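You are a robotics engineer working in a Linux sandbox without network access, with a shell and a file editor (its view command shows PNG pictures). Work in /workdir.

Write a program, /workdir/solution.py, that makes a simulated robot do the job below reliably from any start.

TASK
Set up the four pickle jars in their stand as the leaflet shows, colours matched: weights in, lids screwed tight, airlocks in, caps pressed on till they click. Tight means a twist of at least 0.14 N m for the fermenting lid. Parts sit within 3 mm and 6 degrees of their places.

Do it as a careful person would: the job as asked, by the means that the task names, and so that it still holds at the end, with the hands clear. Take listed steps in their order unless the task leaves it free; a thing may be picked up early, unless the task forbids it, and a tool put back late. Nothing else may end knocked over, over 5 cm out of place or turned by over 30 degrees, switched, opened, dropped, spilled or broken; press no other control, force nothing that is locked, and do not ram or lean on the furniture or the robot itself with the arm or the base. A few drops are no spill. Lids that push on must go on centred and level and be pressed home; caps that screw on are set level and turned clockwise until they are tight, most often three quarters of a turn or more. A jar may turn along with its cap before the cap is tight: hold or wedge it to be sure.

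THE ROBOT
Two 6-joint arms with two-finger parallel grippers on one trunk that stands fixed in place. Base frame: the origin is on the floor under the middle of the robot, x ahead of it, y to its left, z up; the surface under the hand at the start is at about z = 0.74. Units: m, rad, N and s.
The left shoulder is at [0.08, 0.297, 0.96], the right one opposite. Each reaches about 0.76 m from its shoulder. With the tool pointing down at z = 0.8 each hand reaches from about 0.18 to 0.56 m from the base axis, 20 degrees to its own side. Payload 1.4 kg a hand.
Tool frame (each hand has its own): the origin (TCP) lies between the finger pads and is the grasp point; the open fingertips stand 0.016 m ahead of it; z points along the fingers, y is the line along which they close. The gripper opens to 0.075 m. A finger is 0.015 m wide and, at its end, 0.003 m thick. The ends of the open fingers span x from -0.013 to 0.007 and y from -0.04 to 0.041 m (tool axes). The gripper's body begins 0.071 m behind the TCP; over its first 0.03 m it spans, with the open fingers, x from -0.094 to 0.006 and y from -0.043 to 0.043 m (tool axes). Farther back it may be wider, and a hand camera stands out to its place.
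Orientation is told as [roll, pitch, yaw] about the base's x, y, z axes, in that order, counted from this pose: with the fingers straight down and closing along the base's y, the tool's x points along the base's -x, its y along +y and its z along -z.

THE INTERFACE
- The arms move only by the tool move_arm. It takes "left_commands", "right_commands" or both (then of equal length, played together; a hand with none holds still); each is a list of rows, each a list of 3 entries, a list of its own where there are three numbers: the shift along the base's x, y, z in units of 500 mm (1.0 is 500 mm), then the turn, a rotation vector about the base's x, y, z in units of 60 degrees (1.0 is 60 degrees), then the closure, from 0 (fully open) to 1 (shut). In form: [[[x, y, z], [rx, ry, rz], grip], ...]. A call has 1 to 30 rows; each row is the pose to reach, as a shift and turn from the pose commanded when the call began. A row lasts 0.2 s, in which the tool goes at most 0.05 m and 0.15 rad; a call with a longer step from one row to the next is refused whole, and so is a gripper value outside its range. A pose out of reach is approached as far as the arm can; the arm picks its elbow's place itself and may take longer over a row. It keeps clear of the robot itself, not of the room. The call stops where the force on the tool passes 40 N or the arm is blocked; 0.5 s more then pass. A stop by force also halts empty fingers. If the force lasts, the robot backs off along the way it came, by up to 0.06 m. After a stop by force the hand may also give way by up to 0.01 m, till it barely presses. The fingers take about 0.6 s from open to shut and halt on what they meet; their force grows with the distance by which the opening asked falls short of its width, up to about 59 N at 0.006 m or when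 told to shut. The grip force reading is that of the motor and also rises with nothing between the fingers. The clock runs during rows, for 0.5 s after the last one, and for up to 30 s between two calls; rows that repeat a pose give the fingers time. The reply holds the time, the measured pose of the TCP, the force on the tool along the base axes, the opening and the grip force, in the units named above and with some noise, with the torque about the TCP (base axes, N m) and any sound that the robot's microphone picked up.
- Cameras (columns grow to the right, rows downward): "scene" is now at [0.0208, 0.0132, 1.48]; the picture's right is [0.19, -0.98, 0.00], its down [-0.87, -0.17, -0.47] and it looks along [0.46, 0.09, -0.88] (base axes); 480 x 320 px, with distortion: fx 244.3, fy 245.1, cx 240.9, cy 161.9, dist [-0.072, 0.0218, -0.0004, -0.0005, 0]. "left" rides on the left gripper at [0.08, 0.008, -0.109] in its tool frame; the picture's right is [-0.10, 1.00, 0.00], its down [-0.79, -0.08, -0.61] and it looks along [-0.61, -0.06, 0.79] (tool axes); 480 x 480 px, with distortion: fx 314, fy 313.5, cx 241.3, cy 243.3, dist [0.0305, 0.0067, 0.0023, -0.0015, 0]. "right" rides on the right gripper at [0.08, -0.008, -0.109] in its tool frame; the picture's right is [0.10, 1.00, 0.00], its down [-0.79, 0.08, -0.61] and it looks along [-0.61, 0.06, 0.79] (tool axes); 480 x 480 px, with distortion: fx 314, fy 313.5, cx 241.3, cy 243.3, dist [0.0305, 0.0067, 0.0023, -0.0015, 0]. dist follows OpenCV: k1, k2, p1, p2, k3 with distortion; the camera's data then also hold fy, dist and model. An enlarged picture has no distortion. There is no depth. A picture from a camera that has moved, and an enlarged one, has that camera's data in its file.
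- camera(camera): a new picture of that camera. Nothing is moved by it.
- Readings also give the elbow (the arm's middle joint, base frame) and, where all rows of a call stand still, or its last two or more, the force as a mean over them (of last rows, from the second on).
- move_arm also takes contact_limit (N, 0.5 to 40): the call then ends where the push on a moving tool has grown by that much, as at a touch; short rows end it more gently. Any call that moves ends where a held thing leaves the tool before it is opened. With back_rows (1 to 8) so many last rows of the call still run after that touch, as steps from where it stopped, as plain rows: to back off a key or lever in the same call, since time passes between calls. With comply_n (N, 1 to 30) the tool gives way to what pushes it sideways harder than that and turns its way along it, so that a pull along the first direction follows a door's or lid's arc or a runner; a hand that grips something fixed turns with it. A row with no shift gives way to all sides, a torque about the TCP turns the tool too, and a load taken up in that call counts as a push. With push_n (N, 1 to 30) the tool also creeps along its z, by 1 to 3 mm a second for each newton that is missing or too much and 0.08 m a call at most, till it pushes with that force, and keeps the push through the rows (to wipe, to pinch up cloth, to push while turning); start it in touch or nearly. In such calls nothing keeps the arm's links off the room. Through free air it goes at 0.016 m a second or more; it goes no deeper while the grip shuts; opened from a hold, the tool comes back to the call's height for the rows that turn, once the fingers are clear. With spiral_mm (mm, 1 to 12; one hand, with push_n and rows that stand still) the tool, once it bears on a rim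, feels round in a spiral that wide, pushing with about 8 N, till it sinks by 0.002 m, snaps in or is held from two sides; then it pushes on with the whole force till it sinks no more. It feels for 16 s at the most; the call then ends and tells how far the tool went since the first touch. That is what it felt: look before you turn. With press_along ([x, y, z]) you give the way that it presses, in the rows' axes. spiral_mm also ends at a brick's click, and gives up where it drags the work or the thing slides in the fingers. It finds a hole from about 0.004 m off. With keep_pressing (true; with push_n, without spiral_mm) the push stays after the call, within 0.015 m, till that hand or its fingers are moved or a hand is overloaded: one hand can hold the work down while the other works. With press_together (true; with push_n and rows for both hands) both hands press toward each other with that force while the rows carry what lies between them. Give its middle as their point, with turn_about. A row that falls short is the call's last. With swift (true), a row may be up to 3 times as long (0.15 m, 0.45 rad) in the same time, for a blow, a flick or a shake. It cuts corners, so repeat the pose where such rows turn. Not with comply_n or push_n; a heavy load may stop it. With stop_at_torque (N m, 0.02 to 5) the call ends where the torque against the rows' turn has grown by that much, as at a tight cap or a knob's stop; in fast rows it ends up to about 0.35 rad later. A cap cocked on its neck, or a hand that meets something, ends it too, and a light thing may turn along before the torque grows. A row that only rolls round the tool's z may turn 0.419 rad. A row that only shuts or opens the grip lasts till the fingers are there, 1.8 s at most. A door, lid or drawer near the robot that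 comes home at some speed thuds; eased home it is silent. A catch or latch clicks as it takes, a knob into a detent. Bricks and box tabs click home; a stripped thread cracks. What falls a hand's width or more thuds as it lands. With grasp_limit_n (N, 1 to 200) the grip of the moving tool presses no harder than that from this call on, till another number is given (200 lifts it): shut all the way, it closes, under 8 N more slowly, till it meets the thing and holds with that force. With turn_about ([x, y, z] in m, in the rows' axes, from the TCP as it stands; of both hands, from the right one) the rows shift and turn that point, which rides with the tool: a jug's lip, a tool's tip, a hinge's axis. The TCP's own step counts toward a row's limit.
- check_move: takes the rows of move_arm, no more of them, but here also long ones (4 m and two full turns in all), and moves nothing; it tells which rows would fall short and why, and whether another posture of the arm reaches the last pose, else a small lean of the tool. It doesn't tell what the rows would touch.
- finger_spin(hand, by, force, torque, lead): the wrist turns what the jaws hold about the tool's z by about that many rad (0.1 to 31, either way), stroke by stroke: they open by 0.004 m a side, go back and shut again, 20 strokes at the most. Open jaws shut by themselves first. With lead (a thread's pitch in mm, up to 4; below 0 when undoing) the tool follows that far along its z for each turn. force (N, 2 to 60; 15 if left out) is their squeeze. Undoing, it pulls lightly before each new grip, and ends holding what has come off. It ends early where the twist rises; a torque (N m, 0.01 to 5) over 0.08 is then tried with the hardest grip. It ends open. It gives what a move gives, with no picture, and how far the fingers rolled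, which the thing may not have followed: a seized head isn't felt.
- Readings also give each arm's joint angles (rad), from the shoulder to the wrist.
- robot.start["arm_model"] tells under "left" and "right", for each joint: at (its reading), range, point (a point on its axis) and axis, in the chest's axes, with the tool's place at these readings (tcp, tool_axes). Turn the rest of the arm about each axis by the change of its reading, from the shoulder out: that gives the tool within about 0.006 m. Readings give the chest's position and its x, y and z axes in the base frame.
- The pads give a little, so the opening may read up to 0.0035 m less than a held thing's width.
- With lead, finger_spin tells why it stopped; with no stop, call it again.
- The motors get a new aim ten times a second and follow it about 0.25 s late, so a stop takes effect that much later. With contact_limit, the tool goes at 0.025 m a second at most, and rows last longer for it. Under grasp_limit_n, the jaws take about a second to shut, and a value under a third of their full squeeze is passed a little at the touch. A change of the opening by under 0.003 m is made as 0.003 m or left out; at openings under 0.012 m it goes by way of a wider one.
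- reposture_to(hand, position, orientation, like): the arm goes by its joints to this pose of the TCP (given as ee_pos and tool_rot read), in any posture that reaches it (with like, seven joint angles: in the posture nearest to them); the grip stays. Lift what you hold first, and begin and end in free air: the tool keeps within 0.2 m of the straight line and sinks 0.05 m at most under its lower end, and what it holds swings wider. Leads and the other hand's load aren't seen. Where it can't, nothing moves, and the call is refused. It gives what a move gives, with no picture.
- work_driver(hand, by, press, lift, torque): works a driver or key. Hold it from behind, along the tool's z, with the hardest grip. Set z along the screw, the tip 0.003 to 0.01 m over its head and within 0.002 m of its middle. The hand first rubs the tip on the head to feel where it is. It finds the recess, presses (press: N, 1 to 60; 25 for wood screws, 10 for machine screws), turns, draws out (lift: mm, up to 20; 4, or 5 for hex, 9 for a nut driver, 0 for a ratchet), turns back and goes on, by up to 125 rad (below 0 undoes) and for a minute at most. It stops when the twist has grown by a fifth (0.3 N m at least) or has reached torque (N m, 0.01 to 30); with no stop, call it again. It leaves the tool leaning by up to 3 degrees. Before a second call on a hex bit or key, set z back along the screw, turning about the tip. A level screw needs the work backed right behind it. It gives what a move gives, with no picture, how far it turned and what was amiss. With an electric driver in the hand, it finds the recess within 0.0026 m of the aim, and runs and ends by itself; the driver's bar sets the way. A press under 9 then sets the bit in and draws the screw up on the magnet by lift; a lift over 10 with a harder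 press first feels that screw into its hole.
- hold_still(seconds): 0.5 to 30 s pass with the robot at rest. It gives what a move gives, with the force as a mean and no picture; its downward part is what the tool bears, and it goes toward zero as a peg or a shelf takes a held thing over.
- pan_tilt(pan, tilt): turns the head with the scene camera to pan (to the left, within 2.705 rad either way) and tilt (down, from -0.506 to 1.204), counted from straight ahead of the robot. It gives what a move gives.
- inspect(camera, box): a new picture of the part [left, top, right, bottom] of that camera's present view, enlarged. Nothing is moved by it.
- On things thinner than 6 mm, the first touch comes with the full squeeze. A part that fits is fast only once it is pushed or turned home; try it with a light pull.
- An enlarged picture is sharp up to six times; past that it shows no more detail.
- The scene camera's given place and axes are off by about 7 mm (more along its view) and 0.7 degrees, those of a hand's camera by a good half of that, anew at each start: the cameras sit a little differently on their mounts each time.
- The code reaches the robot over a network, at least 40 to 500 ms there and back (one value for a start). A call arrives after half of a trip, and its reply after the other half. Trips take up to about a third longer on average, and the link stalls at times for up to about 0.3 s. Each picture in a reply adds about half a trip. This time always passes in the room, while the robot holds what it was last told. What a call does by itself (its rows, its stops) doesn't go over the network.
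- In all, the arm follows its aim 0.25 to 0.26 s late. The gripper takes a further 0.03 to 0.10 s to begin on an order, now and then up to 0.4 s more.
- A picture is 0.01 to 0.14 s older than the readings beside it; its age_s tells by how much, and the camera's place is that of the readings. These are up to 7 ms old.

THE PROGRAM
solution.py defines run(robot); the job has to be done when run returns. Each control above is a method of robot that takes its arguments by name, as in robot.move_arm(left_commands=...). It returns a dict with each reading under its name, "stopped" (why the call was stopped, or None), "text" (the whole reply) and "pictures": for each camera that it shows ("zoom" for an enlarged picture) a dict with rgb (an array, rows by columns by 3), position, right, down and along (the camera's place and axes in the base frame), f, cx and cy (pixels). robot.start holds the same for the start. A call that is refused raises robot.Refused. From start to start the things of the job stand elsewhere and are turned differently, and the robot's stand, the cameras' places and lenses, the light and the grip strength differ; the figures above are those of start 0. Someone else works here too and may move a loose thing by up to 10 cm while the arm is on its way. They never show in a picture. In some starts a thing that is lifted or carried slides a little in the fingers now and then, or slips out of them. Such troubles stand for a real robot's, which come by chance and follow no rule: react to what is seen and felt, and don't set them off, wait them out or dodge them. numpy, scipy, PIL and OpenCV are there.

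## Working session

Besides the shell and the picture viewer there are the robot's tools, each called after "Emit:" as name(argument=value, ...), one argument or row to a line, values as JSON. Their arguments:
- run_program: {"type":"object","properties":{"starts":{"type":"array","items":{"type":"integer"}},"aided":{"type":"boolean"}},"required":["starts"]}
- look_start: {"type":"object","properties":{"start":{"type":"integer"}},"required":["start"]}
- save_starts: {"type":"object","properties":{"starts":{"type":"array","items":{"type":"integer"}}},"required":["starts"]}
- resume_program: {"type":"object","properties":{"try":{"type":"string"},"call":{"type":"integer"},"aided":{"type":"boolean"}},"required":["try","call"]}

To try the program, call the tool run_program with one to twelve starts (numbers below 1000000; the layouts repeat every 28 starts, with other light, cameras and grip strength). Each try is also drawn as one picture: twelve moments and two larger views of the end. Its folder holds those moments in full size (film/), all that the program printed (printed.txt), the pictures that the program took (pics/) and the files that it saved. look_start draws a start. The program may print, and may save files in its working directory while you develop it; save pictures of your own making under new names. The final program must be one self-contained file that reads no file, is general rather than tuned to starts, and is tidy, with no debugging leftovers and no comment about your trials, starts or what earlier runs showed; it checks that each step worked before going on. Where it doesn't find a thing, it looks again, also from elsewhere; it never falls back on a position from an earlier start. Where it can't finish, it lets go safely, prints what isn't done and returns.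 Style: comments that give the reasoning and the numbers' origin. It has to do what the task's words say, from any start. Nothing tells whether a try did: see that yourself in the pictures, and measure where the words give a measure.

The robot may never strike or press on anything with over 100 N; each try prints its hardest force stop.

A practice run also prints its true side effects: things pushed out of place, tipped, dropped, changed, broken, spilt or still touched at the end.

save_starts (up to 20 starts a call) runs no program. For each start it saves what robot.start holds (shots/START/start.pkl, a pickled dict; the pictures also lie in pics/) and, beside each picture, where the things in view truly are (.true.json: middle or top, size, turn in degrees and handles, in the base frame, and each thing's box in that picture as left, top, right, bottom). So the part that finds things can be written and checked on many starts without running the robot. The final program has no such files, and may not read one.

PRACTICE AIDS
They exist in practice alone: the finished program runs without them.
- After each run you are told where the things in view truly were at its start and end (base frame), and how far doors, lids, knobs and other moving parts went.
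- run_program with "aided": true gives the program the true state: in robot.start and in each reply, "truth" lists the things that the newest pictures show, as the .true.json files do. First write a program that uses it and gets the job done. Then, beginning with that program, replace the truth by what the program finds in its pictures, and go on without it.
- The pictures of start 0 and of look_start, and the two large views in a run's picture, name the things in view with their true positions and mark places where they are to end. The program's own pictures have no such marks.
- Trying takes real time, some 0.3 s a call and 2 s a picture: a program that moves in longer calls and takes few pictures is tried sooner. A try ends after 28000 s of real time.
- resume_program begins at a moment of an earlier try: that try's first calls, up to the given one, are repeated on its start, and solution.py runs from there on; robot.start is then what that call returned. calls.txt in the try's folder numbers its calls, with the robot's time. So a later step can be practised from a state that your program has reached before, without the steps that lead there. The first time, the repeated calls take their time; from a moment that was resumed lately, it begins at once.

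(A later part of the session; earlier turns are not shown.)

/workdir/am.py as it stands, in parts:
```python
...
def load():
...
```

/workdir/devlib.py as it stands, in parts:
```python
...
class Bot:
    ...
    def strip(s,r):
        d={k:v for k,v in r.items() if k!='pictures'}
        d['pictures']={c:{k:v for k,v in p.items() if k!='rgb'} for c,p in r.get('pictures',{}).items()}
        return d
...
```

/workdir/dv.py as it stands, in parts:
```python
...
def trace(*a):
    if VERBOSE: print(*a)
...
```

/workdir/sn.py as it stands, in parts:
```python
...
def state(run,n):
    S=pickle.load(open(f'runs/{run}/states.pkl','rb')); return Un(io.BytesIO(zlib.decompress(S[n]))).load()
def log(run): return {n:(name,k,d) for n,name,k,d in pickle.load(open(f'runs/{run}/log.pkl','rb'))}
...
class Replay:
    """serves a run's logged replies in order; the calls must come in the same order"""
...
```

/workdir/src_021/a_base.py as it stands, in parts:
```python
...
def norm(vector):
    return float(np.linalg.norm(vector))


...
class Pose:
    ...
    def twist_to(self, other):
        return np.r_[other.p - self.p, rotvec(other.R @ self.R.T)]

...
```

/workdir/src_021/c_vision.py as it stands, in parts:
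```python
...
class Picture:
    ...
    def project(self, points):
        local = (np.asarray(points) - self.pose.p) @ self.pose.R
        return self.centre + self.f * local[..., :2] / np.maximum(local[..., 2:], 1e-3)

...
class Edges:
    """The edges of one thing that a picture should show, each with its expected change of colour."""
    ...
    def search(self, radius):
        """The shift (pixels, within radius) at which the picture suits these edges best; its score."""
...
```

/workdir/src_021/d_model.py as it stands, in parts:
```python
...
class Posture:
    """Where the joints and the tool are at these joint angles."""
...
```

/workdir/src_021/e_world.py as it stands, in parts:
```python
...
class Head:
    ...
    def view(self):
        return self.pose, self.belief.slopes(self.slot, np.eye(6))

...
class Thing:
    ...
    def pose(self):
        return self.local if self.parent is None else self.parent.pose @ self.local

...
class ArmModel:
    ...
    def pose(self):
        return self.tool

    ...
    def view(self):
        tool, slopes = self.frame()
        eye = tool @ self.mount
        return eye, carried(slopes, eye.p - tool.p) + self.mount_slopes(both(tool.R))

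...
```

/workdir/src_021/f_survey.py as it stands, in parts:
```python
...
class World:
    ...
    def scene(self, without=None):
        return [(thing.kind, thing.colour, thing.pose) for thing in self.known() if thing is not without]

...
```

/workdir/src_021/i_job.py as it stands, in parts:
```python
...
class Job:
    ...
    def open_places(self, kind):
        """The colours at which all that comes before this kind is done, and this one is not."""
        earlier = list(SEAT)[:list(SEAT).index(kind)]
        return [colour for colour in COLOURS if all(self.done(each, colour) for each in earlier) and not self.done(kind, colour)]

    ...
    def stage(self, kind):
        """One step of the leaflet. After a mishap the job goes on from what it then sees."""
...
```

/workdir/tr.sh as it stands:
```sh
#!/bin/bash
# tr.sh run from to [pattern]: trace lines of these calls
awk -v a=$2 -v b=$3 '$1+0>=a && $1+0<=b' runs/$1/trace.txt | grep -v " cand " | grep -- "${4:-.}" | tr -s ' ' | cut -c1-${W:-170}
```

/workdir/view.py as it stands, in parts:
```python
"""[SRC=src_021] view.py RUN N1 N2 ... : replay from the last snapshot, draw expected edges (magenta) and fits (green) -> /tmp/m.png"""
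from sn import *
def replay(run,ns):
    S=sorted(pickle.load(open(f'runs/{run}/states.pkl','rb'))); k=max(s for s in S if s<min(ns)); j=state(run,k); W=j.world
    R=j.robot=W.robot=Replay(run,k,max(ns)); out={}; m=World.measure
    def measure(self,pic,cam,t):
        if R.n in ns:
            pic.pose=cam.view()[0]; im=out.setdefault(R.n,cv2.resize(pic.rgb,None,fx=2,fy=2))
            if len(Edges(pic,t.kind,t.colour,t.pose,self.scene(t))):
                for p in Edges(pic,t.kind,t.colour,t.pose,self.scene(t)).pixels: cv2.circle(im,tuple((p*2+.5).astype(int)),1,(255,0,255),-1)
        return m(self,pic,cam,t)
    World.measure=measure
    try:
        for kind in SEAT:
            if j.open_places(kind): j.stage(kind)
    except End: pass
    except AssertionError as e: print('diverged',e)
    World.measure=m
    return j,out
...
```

```bash
cd /workdir; W=150 ./tr.sh 021_start119 840 878 "PLAN\|REP\|STOP\|MISH";  W=150 ./tr.sh 021_start119 930 1200 "PLAN\|REP click\|STOP\|MISH" | head -40;  W=150 ./tr.sh 021_start119 876 893 "drive\|settled\|TRUTH"
```

```text
862 REP down cap [-0.5 1.1 4. ]
864 REP sunk cap [-2.5 -0.4 0.7]
869 REP seated cap [-0.1 -0.2 1.5] 1.2
869 PLAN click left 15
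930 PLAN click left 35
939 REP click 10.0 [7.7 5.8 0.6] [-2.5 0.7 10.4] 
940 REP click 14.0 [ 3.3 9.4 -0.2] [ 0.7 0.4 14.3] 
941 REP click 18.0 [ 4.5 14.4 -2.6] [-1.2 0.6 19.9] 
942 REP click 22.0 [-0.7 16.4 -4.4] [ 0.3 -0.9 21.3] 
943 REP click 26.0 [ 0.5 19.7 -9.3] [-1.1 -0.8 23.1] 
944 REP click 29.0 [-4.1 19.2 -8.2] [ 0.6 0. 22.5] 
955 MISHAP no weight is found that can be brought to its place
961 MISHAP no weight is found that can be brought to its place
967 MISHAP no weight is found that can be brought to its place
973 MISHAP no weight is found that can be brought to its place
979 MISHAP no weight is found that can be brought to its place
876 drive left 2 short [ 3. -4. 20. -14. 2. 14.] xyz [-2. -0.7 -3.5] F [ 2. -0.8 -0.4] [ 0. 0.05 -0.02] w 0.0 snap
877 TRUTH 
878 drive left 1 short [ 1. -13. 3. -3. 0. 9.] xyz [-0.4 -0.7 4.7] F [-2.8 1.6 1.3] [-0.01 -0.03 0. ] w 0.0 snap
879 drive left 1 short [ 5. -9. 15. -19. -1. 10.] xyz [-0.4 -2.9 -0. ] F [ 0.1 -0.9 -0.1] [0.02 0.01 0.03] w 0.0 snapsnap
880 drive left 1 short [ 1. -3. 17. -3. -0. 2.] xyz [-3.1 1.2 -3.4] F [-1.9 1.7 0.6] [0.01 0.03 0. ] w 0.0 snapsnap
881 drive left 1 short [ 4. -9. 12. -10. -1. 8.] xyz [-1.4 -1.8 0.7] F [ 1. -1.4 0. ] [ 0.02 0.04 -0.03] w 0.0 snapsnap
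882 drive left 1 short [ 2. -2. 7. -7. 2. 5.] xyz [-0.2 -0.8 -0.7] F [-1.9 1. -0.5] [ 0.01 -0.01 -0.02] w 0.0 snapsnap
883 drive left 1 short [ 3. -8. 14. -10. 3. 9.] xyz [-1.3 -0.8 -0.3] F [-0.9 -0.4 -0.6] [0.01 0.01 0. ] w 0.0 snapsnap
883 settled [-1.9 -0.6 -0.7 -0.8 -1.9 0.6]
884 drive left 2 short [ 2. -2. 22. -18. 4. 7.] xyz [-1. -0.1 -4.9] F [ 0.4 -0.3 0.4] [ 0.01 0.03 -0.01] w 0.0 
885 drive left 2 short [ 3. -7. -4. -10. -1. 11.] xyz [ 2.1 -3.4 4.3] F [-1.3 -0.1 4.6] [-0.03 0.01 0.03] w 0.0 
886 drive left 1 short [ 2. -2. 2. -6. 4. 9.] xyz [ 0.5 -1.1 0.5] F [-1.7 0.1 4. ] [ 0.03 -0.02 0.03] w 0.0 
887 drive left 4 short [ -2. -20. 26. -28. 5. 4.] xyz [1.5 1. 1.4] F [-1.9 -0.1 11.3] [0.05 0.06 0.02] w 0.0 
888 drive left 4 short [ 6. 2. -2. -9. -10. 13.] xyz [-0.2 -5.4 -0.1] F [ 1.7 -1.4 14.3] [ 0.01 0.07 -0.09] w 0.0 
889 drive left 4 short [ -1. -25. 32. -43. -4. -4.] xyz [ 2.8 -1.9 1.9] F [-1.7 0.4 19.1] [0.03 0.06 0.04] w 0.0 
890 drive left 4 short [ 3. 3. -5. 7. -13. 19.] xyz [-2.6 -3.5 0.3] F [ 0.1 -1.5 20.7] [ 0.06 0.04 -0.08] w 0.0 
891 drive left 4 short [ -1. -28. 32. -37. 11. -4.] xyz [3.1 1. 2.9] F [-1.8 -0.9 27.7] [-0.04 -0.02 0.03] w 0.0 
892 drive left 3 short [ 3. 2. -3. 5. -14. 19.] xyz [-2.7 -3.5 -0.1] F [ 0.2 -1.6 27.1] [ 0.06 0.05 -0.07] w 0.0 
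893 drive left 10 short [ 1. -2. 27. -14. 10. 9.] xyz [-2. 2.2 -6.1] F [ 1.2 -2.3 4.4] [ 0.03 0.05 -0.01] w 0.0 
```

```bash
cd /workdir; cat > /tmp/a.py <<'E'
from sn import *
import glob
for run in sorted(glob.glob('runs/021_*')):
    run=run[5:]; L=log(run); T=[l.split() for l in open(f'runs/{run}/trace.txt') if ' REP ' in l or 'PLAN' in l]
    o=[]
    for n,(nm,k,d) in L.items():
        if d.get('heard'):
            prev=[t for t in T if int(t[0])<=n][-1]
            o.append(f"{n}:{d['heard']}({'_'.join(prev[1:4])[:16]}{'' if int(prev[0])==n else '+%d'%(n-int(prev[0]))})")
    print(run,' '.join(o)[:420])
L=log('021_start119')
for n in range(866,881):
    d=L[n][2]; print(n,L[n][0],d.get('left_ee_pos'),d.get('left_width'),d.get('left_ft_force'),d.get('heard'))
E
SRC=src_021 python3 - < /tmp/a.py
```

```text
021_start114 843:snap(REP_click_10.0) 893:snap(REP_click_18.0) 938:snap(REP_click_18.0) 1171:thud(REP_sunk_cap+2)
021_start116 785:snap(REP_click_14.0) 835:snap(REP_click_14.0) 910:thud(REP_sunk_cap+2) 950:thud, thud(REP_sunk_cap+2)
021_start119 774:snap(REP_click_22.0) 828:snap(REP_click_22.0) 879:snap(PLAN_click_left+10)
021_start120 825:snap(REP_click_18.0) 871:snap(REP_click_14.0) 914:snap(REP_click_14.0) 968:thud(REP_sunk_cap+2)
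021_start121 891:snap(REP_click_18.0) 935:snap(REP_click_14.0) 982:snap(REP_click_18.0) 1033:snap(REP_click_22.0)
021_start123 
021_start126 852:snap(REP_click_14.0) 899:snap(REP_click_18.0) 945:snap(REP_click_14.0) 994:snap(REP_click_22.0)
021_start127 774:snap(REP_click_18.0) 836:snap(REP_click_18.0) 887:snap(REP_click_14.0) 938:snap(REP_click_14.0)
021_start132 1032:snap(REP_click_14.0) 1079:snap(REP_click_18.0) 1121:snap(REP_click_14.0+1) 1325:snap(REP_click_14.0+1)
021_start134 765:snap(REP_click_14.0) 812:snap(REP_click_10.0) 859:snap(REP_click_14.0) 908:snap(REP_click_14.0)
021_start135 903:snap(REP_click_14.0) 956:snap(REP_click_18.0) 1008:snap(REP_click_22.0) 1130:snap(REP_click_18.0)
021_start139 964:snap(REP_click_22.0) 1010:snap(REP_click_14.0) 1060:snap(REP_click_18.0) 1325:snap(REP_click_14.0)
866 move_arm [0.2751, 0.4661, 1.1691] 0.0 [0.0, 0.8, -0.2] None
867 move_arm [0.2751, 0.4662, 1.1691] 0.0 [-0.6, -0.2, 0.0] None
868 inspect None None None None
869 inspect None None None None
870 move_arm [0.275, 0.4661, 1.1692] 0.0 [1.0, 0.3, 0.1] None
871 move_arm [0.275, 0.4662, 1.1692] 0.0 [-0.5, 0.9, -0.1] None
872 move_arm [0.4271, 0.0744, 0.9576] 0.0 [2.8, -0.3, 0.5] None
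873 inspect None None None None
874 inspect None None None None
875 move_arm [0.4282, 0.0733, 0.962] 0.0 [-0.6, 0.5, -1.3] None
876 move_arm [0.4286, 0.0727, 0.9538] 0.0 [2.0, -0.8, -0.4] None
877 inspect None None None None
878 move_arm [0.4281, 0.072, 0.9457] 0.0 [-2.8, 1.6, 1.3] None
879 move_arm [0.4273, 0.0748, 0.9504] 0.0 [0.1, -0.9, -0.1] snap
880 move_arm [0.4302, 0.0705, 0.9539] 0.0 [-1.9, 1.7, 0.6] None
```

```bash
cd /workdir; cat > /tmp/a.py <<'E'
from sn import *
import glob,re
ok=[]
for run in sorted(glob.glob('runs/02[01]_*')):
    run=run[5:]; L=log(run)
    for r in pickle.load(open(f'runs/{run}/records.pkl','rb')):
        n=r[0]+1
        if r[1]!='from' or n not in L or np.max(r[7])<=0: continue
        d=L[n][2]; rows=np.array([np.r_[x[0],x[1]] for x in L[n][1][r[2]+'_commands']]); last=Posture(r[2],r[5][-1]).tool; start=Posture(r[2],r[3]).tool; end=Posture(r[2],r[4][-1]).tool
        P=last.p+(rows[:,:3]-rows[-1,:3])*0.5; stray=np.linalg.norm(P-start.p,axis=1)
        Rs=[rot(x[3:]*60*DEG)@rot(rows[-1,3:]*60*DEG).T@last.R for x in rows]; ang=[np.arccos(np.clip(R[:,2]@start.z,-1,1)) for R in Rs]
        dq=np.abs(r[5]-r[4]).max(0); turn=norm(start.twist_to(end)[3:])/DEG
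        if d['stopped'] and 'blocked' in d['stopped']:
            i=int(re.search(r'row (\d+)',d['stopped'])[1]); print(run[2:],n,'row',i,'of',len(rows),'turn %.0f'%turn,'stray',np.round(stray*1e3).astype(int),'dq',np.round(dq[1:5],2),'push %.0f'%np.max(r[7]))
        else: ok.append((stray.max(),stray[-1],turn,dq[3],np.max(r[7]),len(rows)))
ok=np.array(ok)
for m,name in((ok[:,2]<1,'static'),((ok[:,2]>=1)&(ok[:,2]<15),'12deg'),(ok[:,2]>=15,'turn')):
    o=ok[m]; print(name,len(o),'max stray',np.round(np.sort(o[:,0])[-6:],3),'last',np.round(np.sort(o[:,1])[-4:],3),'dq4',np.round(np.sort(o[:,3])[-4:],2))
E
SRC=src_021 python3 - < /tmp/a.py | cut -c1-200
```

```text
0_start9 532 row 7 of 7 turn 20 stray [ 97 121 145 158 158 159 159] dq [0.12 0.1  0.27 0.03] push 20
0_start9 561 row 7 of 7 turn 20 stray [111 137 163 180 183 182 182] dq [0.16 0.09 0.3  0.02] push 20
0_start9 590 row 7 of 7 turn 20 stray [106 134 162 176 178 179 179] dq [0.12 0.1  0.34 0.05] push 20
1_start121 563 row 7 of 7 turn 20 stray [ 82 104 125 132 133 134 134] dq [0.11 0.08 0.2  0.04] push 20
1_start126 797 row 3 of 3 turn 0 stray [ 75 103 103] dq [0.07 0.05 0.16 0.02] push 9
1_start132 977 row 3 of 3 turn 0 stray [ 73 100 100] dq [0.07 0.05 0.16 0.  ] push 9
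1_start132 1121 row 5 of 5 turn 12 stray [116 126 132 131 131] dq [0.14 0.08 0.21 0.02] push 18
1_start132 1182 row 6 of 6 turn 12 stray [132 144 144 143 121 121] dq [0.14 0.08 0.24 0.03] push 18
1_start132 1203 row 5 of 5 turn 12 stray [76 98 99 98 98] dq [0.08 0.04 0.18 0.01] push 10
1_start132 1225 row 5 of 5 turn 12 stray [71 89 93 94 94] dq [0.08 0.05 0.15 0.01] push 10
1_start132 1251 row 5 of 5 turn 12 stray [ 92 100 100 101 101] dq [0.08 0.08 0.16 0.03] push 14
1_start132 1274 row 5 of 5 turn 12 stray [116 125 125 125 125] dq [0.08 0.08 0.22 0.02] push 14
1_start132 1301 row 5 of 5 turn 12 stray [69 87 96 95 95] dq [0.09 0.05 0.15 0.01] push 10
1_start139 833 row 3 of 3 turn 0 stray [67 93 93] dq [0.06 0.05 0.18 0.  ] push 9
1_start139 908 row 3 of 3 turn 0 stray [ 90 124 124] dq [0.08 0.05 0.19 0.  ] push 9
static 1717 max stray [0.113 0.114 0.118 0.118 0.118 0.127] last [0.093 0.094 0.095 0.096] dq4 [0.17 0.17 0.17 0.19]
12deg 169 max stray [0.123 0.127 0.13  0.139 0.145 0.146] last [0.122 0.126 0.127 0.129] dq4 [0.22 0.24 0.26 0.27]
turn 896 max stray [0.134 0.135 0.136 0.136 0.137 0.141] last [0.133 0.134 0.134 0.141] dq4 [0.18 0.19 0.19 0.2 ]
```

```bash
cd /workdir; W=200 ./tr.sh 021_start123 118 200 "PLAN\|REP\|TRUTH\|settled\|MISH" | sed 's/ tilt [0-9./]*//g; s/ z 0.[0-9]*//g' | head -36; echo;  W=200 ./tr.sh 021_start132 220 292 "PLAN\|REP\|TRUTH\|settled\|MISH" | sed 's/ tilt [0-9./]*//g; s/ z 0.[0-9]*//g' | head -28
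```

```text
120 TRUTH purple jar [-21.7 3.3 0.6]
120 REP seated purple jar [ 1.3 -1.5 0.4] 0.4
120 PLAN green jar [ 0.6119 -0.0637 0.74 ] green left 60 True 4.54 True
123 TRUTH green jar [-23. 4.2 0.5]
126 TRUTH green jar [-22.8 4.2 0.4]
127 settled [-0.3 -0.6 0.2 0.4 0.2 -0.2]
130 TRUTH green jar [-22. 5.5 0.5]
133 TRUTH stand [-24.5 4.8 0.7]; green jar [-23.5 5.9 -0.4]
136 TRUTH stand [-24.5 4.8 0.7]; green jar [-24. 5.5 -1. ]
140 settled [ 0. -0.2 -0.5 -1.4 -1.8 -0.8]
140 TRUTH green jar [-24.8 5. -1.1]
141 REP down green jar [ 8.8 -4.3 13.9]
142 REP sunk green jar [ 8.2 -4.6 13.6]
146 TRUTH stand [-25.4 4.7 0.8]; green jar [-23. 4.6 -0.9]
152 settled [ 0.2 0.2 -1.3 -1.2 -0.1 0.8]
152 TRUTH green jar [-24.2 3.7 -2.2]
153 REP down green jar [ 6. -1.8 11.1]
154 REP sunk green jar [ 5.3 -2.2 10.7]
158 TRUTH stand [-25.5 4.2 0.9]; green jar [-22.8 4.2 -0.7]
161 settled [ 0.2 -0.2 -0.8 0.1 1.4 -1.1]
161 TRUTH green jar [-22.9 3.6 -1.5]
162 REP down green jar [ 8.3 -1.2 10.7]
164 REP sunk green jar [ 7.4 -0.6 9.5]
168 TRUTH stand [-25.5 4.6 1. ]; green jar [-22.5 4.5 -1. ]
172 settled [-0.1 0.1 -1.1 1. 0.8 -1.3]
172 TRUTH green jar [-22.4 6.1 -2. ]
173 REP down green jar [ 5.3 -1.7 11.2]
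174 REP sunk green jar [ 4.5 -1.7 10.6]
178 TRUTH stand [-25.7 4.5 1. ]; green jar [-23.5 4.7 -1.3]
184 settled [0.1 0.1 2.2 0.1 0.4 1. ]
184 TRUTH green jar [-23. 4.4 -1.3]
185 REP down green jar [ 5.3 -2.4 10.5]
186 REP sunk green jar [ 5.2 -1.6 10.1]
187 MISHAP the green jar does not go in
196 PLAN green jar [0.2414 0.453 1.0927] green left 60 True 1.4 True
200 TRUTH stand [-25.1 4.7 1. ]; green jar [-21.7 2.7 -0.3]

221 TRUTH purple jar [-10.6 8.9 0.6]
224 TRUTH purple jar [-10.8 8.9 0.5]
225 settled [ 0.3 -0. -0.5 -0. 0.1 -0.1]
228 TRUTH purple jar [-10.9 10. 0.2]
232 TRUTH stand [-15.2 8.4 1.1]; purple jar [-14.7 8.5 0. ]
235 TRUTH stand [-15.1 8.3 1.1]; purple jar [-15.2 8.7 0.8]
241 settled [-0.4 -0.9 2.5 -0.6 1.1 -0.4]
241 TRUTH purple jar [-16.7 6.7 0.6]
242 REP down purple jar [ 5.4 -1.8 14.4]
243 REP sunk purple jar [ 4.3 -2. 13.6]
247 TRUTH stand [-15.1 8.3 1.1]; purple jar [-16.3 9. -0.3]
253 settled [ 0.7 -0.7 -0. 0.1 -1.6 -2.5]
253 TRUTH purple jar [-18.5 7.1 -1.9]
254 REP down purple jar [ 4.3 -3.9 13.9]
255 REP sunk purple jar [ 4. -3.5 13.3]
259 TRUTH stand [-15.1 8.3 1.1]; purple jar [-16.7 8.7 -1.3]
264 settled [ 0.4 -0.2 0.6 0.2 0.5 -0.6]
264 TRUTH purple jar [-18.8 7.7 -1.6]
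265 REP down purple jar [ 6. -4. 13.3]
266 REP sunk purple jar [ 5.1 -4. 12.4]
270 TRUTH stand [-15.1 8.3 1.1]; purple jar [-17.2 9. -0.5]
274 settled [ 0.5 -0.1 1.3 0.7 -0.1 -1.3]
274 TRUTH purple jar [-18. 7.8 -1.3]
275 REP down purple jar [ 2.4 -0.8 12.3]
276 REP sunk purple jar [ 1.9 -0.5 12.1]
280 TRUTH stand [-15.2 8.3 1.1]; purple jar [-16.7 8.4 -0.9]
286 settled [ 1.7 -2.5 4. -0.3 -0.5 -1.8]
286 TRUTH purple jar [-17.9 7.6 -1. ]
```

```bash
cd /workdir; cat > /tmp/a.py <<'E'
import glob,re,numpy as np,collections
S=collections.defaultdict(list)
for f in sorted(glob.glob('runs/02[01]_*/trace.txt')):
    cur=None
    for l in open(f):
        m=re.match(r'\d+ PLAN (?:\w+ )?(jar|weight|lid|airlock|cap) \[.*\] (\w+) (left|right) (\d+) .*True$',l.strip())
        if m: cur=[]; S[m[1],min(int(m[4])//20*20,60)].append(cur)
        elif 'PLAN' in l: cur=None
        m=re.search(r'REP sunk .*\[(.*)\]',l)
        if m and cur is not None: cur.append(float(m[1].split()[2]))
for k in sorted(S):
    v=[x for x in S[k] if x]; z=np.sort([x[-1] for x in v])
    print(k,len(v),'tries',dict(sorted(collections.Counter(map(len,v)).items())),'last z',z[:1],z[-6:])
E
python3 /tmp/a.py
```

```text
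('airlock', 0) 9 tries {1: 9} last z [-1.4] [-0.5 -0.5 -0.1  0.2  0.3  0.5]
('airlock', 20) 31 tries {1: 30, 2: 1} last z [-2.1] [ 0.   0.  -0.   0.3  0.3  0.3]
('airlock', 40) 16 tries {1: 13, 2: 2, 5: 1} last z [-1.7] [-0.8 -0.8 -0.7 -0.6 -0.4  0.1]
('airlock', 60) 6 tries {1: 1, 2: 2, 4: 3} last z [-6.3] [-6.3 -2.9 -2.3 -1.8 -1.7 -1.5]
('cap', 0) 6 tries {1: 6} last z [-1.3] [-1.3 -0.4 -0.   0.9  1.   1.4]
('cap', 20) 39 tries {1: 38, 2: 1} last z [-1.8] [1.  1.  1.4 1.4 2.  2. ]
('cap', 40) 21 tries {1: 15, 2: 1, 3: 1, 4: 1, 5: 3} last z [-0.5] [ 3.6  4.6  6.1  6.7  8.2 11.1]
('jar', 0) 7 tries {1: 7} last z [-0.4] [-0.4 -0.3  0.   0.3  0.4  0.9]
('jar', 20) 36 tries {1: 35, 2: 1} last z [-1.4] [0.4 0.5 0.5 0.5 0.6 0.7]
('jar', 40) 22 tries {1: 19, 2: 2, 4: 1} last z [-3.7] [-0.1  0.   0.1  0.2  1.1  1.9]
('jar', 60) 10 tries {1: 7, 5: 3} last z [-1.7] [-0.8 -0.4 -0.4 10.1 11.4 13. ]
('lid', 0) 13 tries {1: 13} last z [3.5] [4.1 4.2 4.3 4.3 4.5 4.5]
('lid', 20) 46 tries {1: 46} last z [2.6] [4.5 4.5 4.6 4.6 4.7 4.7]
('lid', 40) 6 tries {1: 6} last z [3.1] [3.1 3.6 3.7 4.3 4.5 5.5]
('weight', 0) 23 tries {1: 22, 3: 1} last z [-0.8] [3.  3.1 3.7 4.3 5.7 5.9]
('weight', 20) 36 tries {1: 35, 2: 1} last z [-0.8] [2.5 2.7 3.4 4.  5.1 6.9]
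('weight', 40) 10 tries {1: 10} last z [0.5] [1.5 1.5 1.6 1.6 1.8 2.4]
```

```bash
cd /workdir; cat > /tmp/a.py <<'E'
import glob,re,numpy as np,collections,pickle
out=collections.defaultdict(list)
for f in sorted(glob.glob('runs/021_*/trace.txt')):
    cur=None; L={n:d for n,_,_,d in pickle.load(open(f.replace('trace.txt','log.pkl'),'rb'))}
    for l in open(f):
        m=re.match(r'\d+ PLAN (?:\w+ )?(jar|weight|lid|airlock|cap) \[.*\] (\w+) (left|right) (\d+) .*True$',l.strip())
        if m: cur=m; base=None
        elif 'PLAN' in l: cur=None
        if not cur or cur[1] not in('jar','airlock'): continue
        if 'TRUTH' in l:
            s=re.search(r'stand \[(.*?)\]',l); t=re.findall(cur[1]+r' \[(.*?)\] z \S+ tilt (\S+)/([\d.]+)',l)
            if s: base=np.array(s[1].split(),float)
            if t: e,tt=np.array(t[-1][0].split(),float),t[-1][1:]
        if 'settled' in l: st=np.array(re.search(r'\[(.*)\]',l)[1].split(),float); n=int(l.split()[0])
        if 'REP down' in l: dn=np.array(re.search(r'\[(.*)\]',l)[1].split(),float)
        m=re.search(r'REP sunk .*\[(.*)\]',l)
        if m and base is not None:
            while cur[3]+'_tool_rot' not in L[n]: n-=1
            from scipy.spatial.transform import Rotation as R
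            z=R.from_euler('xyz',L[n][cur[3]+'_tool_rot']).apply([0,0,-1]); u=z[:2]/np.linalg.norm(z[:2]); v=np.array([-u[1],u[0]])
            d=-(e-base)[:2]; ok=float(m[1].split()[2])<5
            out[cur[1],int(cur[4])>=45].append((d@u,d@v,float(tt[0]),float(tt[1]),ok,-st[:2]@u))
for k in sorted(out):
    A=np.array(out[k]); ok=A[:,4]>0
    print(k,len(A),'true-est along u: mean %.1f sd %.1f, v sd %.1f'%(A[:,0].mean(),A[:,0].std(),A[:,1].std()),'tilt true %.1f est %.1f'%(A[:,2].mean(),A[:,3].mean()))
    if k[1]:
        for flag in(ok,~ok): print('   ',' '.join('%.1f,%.1f,%d'%(a[0]+a[5],a[1],a[2]) for a in A[flag]))
E
python3 /tmp/a.py
```

```text
('airlock', False) 33 true-est along u: mean -0.9 sd 1.8, v sd 1.7 tilt true 0.8 est 0.8
('airlock', True) 25 true-est along u: mean 0.4 sd 1.7, v sd 1.9 tilt true 8.0 est 0.6
    -0.7,-0.8,1 0.5,0.7,1 0.1,-1.9,1 1.4,-1.1,0 0.0,-0.2,1 0.0,-1.6,0 0.1,-1.6,1 -3.9,-0.3,180 -1.7,3.0,1 -1.9,0.5,1 -2.6,-2.3,0 -0.8,-3.1,0
    4.3,-0.8,1 4.6,-0.0,2 2.7,0.7,1 4.2,0.5,2 0.9,-3.5,0 2.3,-3.5,1 1.7,-2.7,1 2.0,-3.7,1 -1.5,2.9,1 0.4,-0.8,0 0.2,-0.3,1 -0.2,0.6,0 -1.4,-5.0,1
('jar', False) 39 true-est along u: mean -0.6 sd 1.4, v sd 2.0 tilt true 0.6 est 0.6
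('jar', True) 24 true-est along u: mean -0.3 sd 2.0, v sd 1.8 tilt true 2.6 est 1.0
    0.3,-3.6,4 -3.3,3.6,3 -2.3,-0.1,6 -0.7,-1.8,2 -2.2,-2.0,0 -1.6,-1.3,1 -2.8,-0.3,1 -2.9,1.0,1 1.1,-0.8,1 -2.1,0.0,0 -1.3,-2.7,4
    0.2,0.0,1 -1.6,0.0,3 -2.7,-1.1,5 -1.4,-3.1,5 -2.2,-1.6,4 2.2,1.4,1 2.9,0.8,1 3.4,0.3,3 2.4,0.2,2 1.4,0.4,2 -1.5,-3.6,4 -0.2,-2.6,4 0.2,-3.8,5
```

```bash
cd /workdir; cat > /tmp/a.py <<'E'
import glob,re,numpy as np,collections,pickle
from scipy.spatial.transform import Rotation as R
W={'jar':.056,'weight':.014,'lid':.06,'airlock':.03,'cap':.036}; o=[]
for f in sorted(glob.glob('runs/0[12][019]_*/trace.txt')):
    if '011' in f or '010' in f: continue
    cur=None; L={n:d for n,_,_,d in pickle.load(open(f.replace('trace.txt','log.pkl'),'rb'))}; seen=set(); w=0
    for l in open(f):
        m=re.match(r'\d+ PLAN ((?:\w+ )?(jar|weight|lid|airlock|cap)) \[.*\] (\w+) (left|right) (\d+) ',l.strip())
        if m: cur=m
        elif 'PLAN' in l or 'REP down' in l: cur=None
        m=re.search(r' w ([\d.]+)',l)
        if m: w=float(m[1])
        if not cur or abs(w-W[cur[2]])>0.004: continue
        m=re.match(r'(\d+) +%s %s (\d+) \S+ (\S+) \[(.*)\]'%(cur[4],cur[1]),l)
        if m and m[1] not in seen:
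            seen.add(m[1]); d=np.array(m[4].split(),float); n=int(m[1])
            if np.linalg.norm(d[:3])>3.5 or np.linalg.norm(d[3:])>4.5:
                while cur[4]+'_tool_rot' not in L[n]: n-=1
                z=R.from_euler('xyz',L[n][cur[4]+'_tool_rot']).apply([0,0,-1]); u=z[:2]/np.linalg.norm(z[:2]); v=np.array([-u[1],u[0]])
                o.append((cur[2],int(cur[5]),float(m[3]),'%.0f,%.0f,%.0f r%.0f,%.0f'%(d[:2]@u,d[:2]@v,d[2],d[3:5]@u,d[3:5]@v)))
for k in W: print(k,' | '.join('t%d s%.1f %s'%x[1:] for x in sorted(o) if x[0]==k)[:700])
E
python3 /tmp/a.py
```

```text
jar t20 s0.6 4,-1,2 r-0,-1 | t30 s0.5 -3,-0,-1 r-0,4 | t30 s0.5 3,2,1 r2,-2 | t30 s0.5 -4,-1,2 r-1,3 | t50 s0.6 -1,0,-4 r1,2 | t60 s0.7 -4,1,-1 r1,3 | t60 s0.8 -4,1,-1 r0,3 | t60 s0.8 1,-1,-5 r-1,-1 | t60 s0.8 -4,0,-1 r0,3 | t70 s0.8 2,-1,-5 r-1,-1
weight t10 s0.6 -2,-0,-1 r-1,-6 | t15 s0.4 -4,-0,2 r-0,1 | t15 s0.5 -3,-0,2 r-0,-3 | t15 s0.5 -2,0,0 r-2,-6 | t15 s0.6 -2,0,-0 r0,-6 | t15 s0.6 1,-1,2 r5,1 | t15 s0.7 -1,-0,-1 r-1,-10 | t15 s0.7 -2,0,0 r-0,-10 | t15 s0.7 0,-0,-8 r-0,0 | t20 s0.5 -3,-0,-0 r0,-6 | t25 s0.5 -2,-0,-4 r-1,-3 | t25 s0.8 3,0,-2 r-0,-2 | t30 s0.6 1,0,1 r-1,-8 | t30 s0.7 -0,-0,2 r1,6 | t35 s0.2 -4,0,-4 r1,-2 | t35 s0.2 -1,-1,4 r1,1 | t35 s0.5 -4,1,3 r1,-0 | t45 s0.2 -0,5,4 r-0,3 | t45 s0.4 -4,0,-1 r-0,-1 | t45 s0.5 -3,1,1 r1,-2 | t45 s0.8 4,0,-0 r-0,-1 | t45 s0.9 1,0,-8 r-0,-0 | t50 s0.6 -3,1,1 r-0,-3
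lid t30 s0.7 7,4,5 r1,-11 | t30 s0.7 0,-0,-4 r-1,-4 | t30 s0.7 5,4,4 r-1,1 | t40 s0.8 4,0,-0 r0,-4
airlock t30 s0.3 5,0,7 r0,-3 | t45 s0.7 2,1,4 r0,-0 | t60 s0.7 4,-0,-0 r0,0 | t60 s0.7 6,-1,-0 r-0,0 | t105 s0.2 6,4,-1 r2,-2 | t105 s0.2 8,4,0 r2,-1 | t105 s0.3 -4,1,10 r-0,7 | t105 s0.4 -3,2,9 r4,4 | t105 s0.4 -3,2,9 r4,4
cap t20 s0.6 4,0,-4 r1,1 | t20 s0.6 3,0,-3 r0,1 | t20 s0.6 4,0,-3 r0,-0 | t25 s0.5 3,0,-2 r1,1 | t25 s0.7 3,0,-2 r0,0 | t30 s0.6 3,-0,-2 r-0,0 | t30 s0.7 3,-0,-1 r-0,-1 | t35 s0.6 3,1,-1 r-1,0 | t40 s0.7 3,0,-1 r-0,1 | t40 s0.7 3,0,-1 r-1,1 | t40 s0.7 3,0,-1 r-0,-0 | t50 s0.5 -12,-2,2 r0,-0 | t50 s0.5 -3,2,-1 r-1,3 | t50 s0.5 -5,-2,0 r2,-1 | t50 s0.6 -5,-1,1 r-0,3 | t50 s0.6 -4,-3,1 r-2,-1 | t50 s0.6 2,6,-0 r3,1 | t50 s0.6 -11,1,1 r0,2 | t50 s0.6 -6,-3,1 r-3,-1 | t50 s0.6 9,1,-4 r-1,6 | t50 s0.7 5,-0,-1 r-0,-0 | t50 s0.7 4,0,-0 r-0,-0 | t50 s0.7 8,1,-3 r-1,5 | t50 s0.8 -4,-1,-0 r-0,0
```

```bash
cd /workdir; cat > zv.py <<'E'
"""[SRC=..] zv.py RUN:n1,n2 ... : zoomed crop round the first measured thing with expected (magenta) edges -> /tmp/m.png"""
from sn import *
import contextlib
def replay(run,ns,kind):
    S=sorted(pickle.load(open(f'runs/{run}/states.pkl','rb'))); k=max(s for s in S if s<min(ns)); j=state(run,k); W=j.world
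    R=j.robot=W.robot=Replay(run,k,max(ns)); out={}; m=World.measure
    def measure(self,pic,cam,t):
        if R.n in ns and R.n not in out and t.kind==kind:
            pic.pose=cam.view()[0]; c=pic.project(t.middle); h=int(1.5*max(RADIUS[kind],HEIGHT[kind]/2)*pic.f/norm(t.middle-pic.pose.p)); s=160/h
            im=cv2.warpAffine(pic.rgb,np.c_[s*np.eye(2),160-s*c],(320,320),flags=cv2.INTER_CUBIC)
            e=Edges(pic,t.kind,t.colour,t.pose,self.scene(t))
            for p in e.pixels if len(e) else []: cv2.circle(im,tuple(np.round((p-c)*s+160).astype(int)),1,(255,0,255),-1)
            out[R.n]=cv2.putText(im,f'{run[9:]}:{R.n}',(4,14),0,0.5,(0,255,0))
        return m(self,pic,cam,t)
    World.measure=measure
    try:
        for kd in SEAT:
            if j.open_places(kd): j.stage(kd)
    except End: pass
    except AssertionError as e: print('diverged',e,file=sys.stderr)
    World.measure=m
    return list(out.values())
ims=[]
for arg in sys.argv[2:]:
    run,ns=arg.split(':')
    with contextlib.redirect_stdout(io.StringIO()): ims+=replay(run,list(map(int,ns.split(','))),sys.argv[1])
ims+=[ims[0]*0]*(-len(ims)%4 if len(ims)>4 else 0)
cv2.imwrite('/tmp/m.png',np.vstack([np.hstack(ims[i:i+4]) for i in range(0,len(ims),4)])[...,::-1])
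E
W=100 ./tr.sh 021_start121 853 870 "PLAN\| cap "; SRC=src_021 python3 zv.py cap 021_start120:926,929,934,936 021_start121:$(W=100 ./tr.sh 021_start121 853 872 "\(left\|right\) cap " | cut -d' ' -f1 | uniq | tail -4 | paste -sd,)
```

```text
856 right cap 187 1.0 0.95 [-1. 0.1 -0.3 0.6 0.3 -0. ]
856 right cap 188 1.0 0.97 [-0.5 -0.5 -0.1 0.2 0.1 -0. ]
857 scene cap 99 1.0 1.0 [ 0.1 -0. 0. -0.3 -0.2 -0. ]
859 right cap 191 1.0 0.93 [-0.4 -0.1 -0.8 0.1 0. -0. ]
859 right cap 122 0.68 0.95 [ 0.1 -0.3 -0.2 -0.3 -0. -0. ]
862 right cap 179 1.0 0.9 [ 0.7 -1.1 -0.9 0. -0.2 -0. ]
862 right cap 97 0.57 0.91 [-0.2 -1.1 -0.1 -0.4 0.1 0. ]
865 right cap 100 0.56 0.84 [ 1.3 -0.2 -1.2 -0.2 -0.1 0. ]
865 right cap 132 0.72 0.97 [-0.4 -0.5 0.1 -0.2 -0.2 -0. ]
867 right cap 104 0.58 0.63 [ 3.6 0.8 -3.1 0.1 -0.2 -0. ]
868 scene cap 55 0.33 0.6 [ 0.2 -1.6 0.4 1.4 -0.6 -0. ]
870 right cap 100 0.56 0.73 [ 1.8 0.5 -1.4 0.3 0.2 -0. ]
```

View /tmp/m.png

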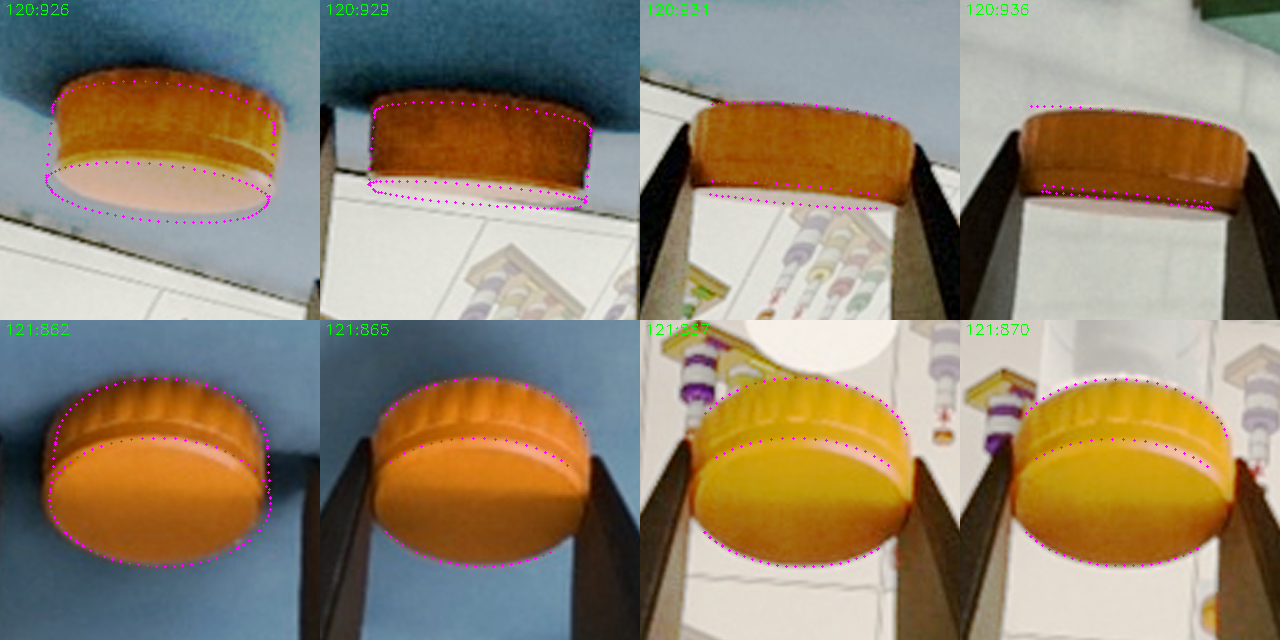

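```bash
cd /workdir; W=120 ./tr.sh 021_start135 775 880 "PLAN\|REP\|MISH\|LOST\|missing\|left airlock\|right airlock" | awk '/(left|right) airlock/ && seen[$1]++ {next} {print}' | head -50; SRC=src_021 python3 zv.py airlock 021_start135:786,789,802
```

```text
775 left airlock 480 1.0 0.46 [-5.5 -5.3 2.5 -1.6 1.7 0.6]
778 left airlock 445 0.96 0.45 [-2.1 -2.4 0.6 -0.5 0.6 -0.5]
781 left airlock 461 1.0 0.48 [-1.6 -0.2 0.1 -0.5 0.7 -0.5]
784 left airlock 319 0.69 0.23 [ 6.7 2.9 -0.6 2.1 -2. -3.3]
785 left airlock 311 0.68 0.25 [ 8.5 2.8 0.3 1.3 -1.5 -2.9]
789 left airlock 305 0.66 0.39 [-0.1 3.7 8.9 5.9 0. 0.3]
790 MISHAP the airlock is not where it should be
799 LOST []
799 missing []
799 PLAN airlock [0.2368 0.4467 1.1327] yellow left 105 False 6.68 False
802 left airlock 306 0.66 0.38 [-0. 3.6 8.6 5.8 0. 0.2]
803 MISHAP the airlock is not where it should be
812 LOST []
812 missing []
812 PLAN airlock [0.2348 0.4478 1.1325] None left 105 False 2.22 False
814 left airlock 290 0.63 0.35 [-1.3 -3.8 9.9 -7. -0.4 -0.6]
821 left airlock 472 1.0 0.46 [-0.4 0.5 1.4 -1. -0.2 -0. ]
822 REP seated airlock None 90.0
822 PLAN airlock [0.3645 0.1796 0.7554] yellow left 60 True 1.63 True
824 left airlock 337 1.0 0.54 [-0.4 -0.3 0. -0.5 0. -0.2]
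827 left airlock 365 1.0 0.57 [ 0.1 0.5 1.1 -0.2 -0.1 -0. ]
830 left airlock 356 1.0 0.57 [ 0.3 -0.5 1.1 -0.1 -0.1 -0.1]
833 left airlock 316 0.84 0.58 [-0.3 0.1 1.5 -0.9 -0. -0.2]
836 left airlock 224 1.0 0.69 [ 3.6 -1.8 -0.1 0.2 0.2 -0. ]
839 left airlock 234 1.0 0.74 [ 4.8 -2.9 -0.2 0.1 0.4 -0. ]
842 REP down airlock [-0.6 -0.5 1.6]
844 REP sunk airlock [-6.4 5.8 -6.3]
850 left airlock 213 1.0 0.13 [-1.6 -0.6 -2.1 0.5 -0.3 -0.1]
851 MISHAP the airlock is not where it should be
860 LOST [('airlock', array([ 0.513 , -0.0541, 0.8471]), False)]
860 missing []
860 PLAN cap [ 0.4063 -0.3259 0.7401] purple right 20 True 0.43 True
873 right airlock 329 1.0 0.64 [ 0.6 0.6 -1. 0.3 -0. 0. ]
876 right airlock 305 1.0 0.56 [-0.3 -0.6 0.6 0.2 0.1 -0. ]
```

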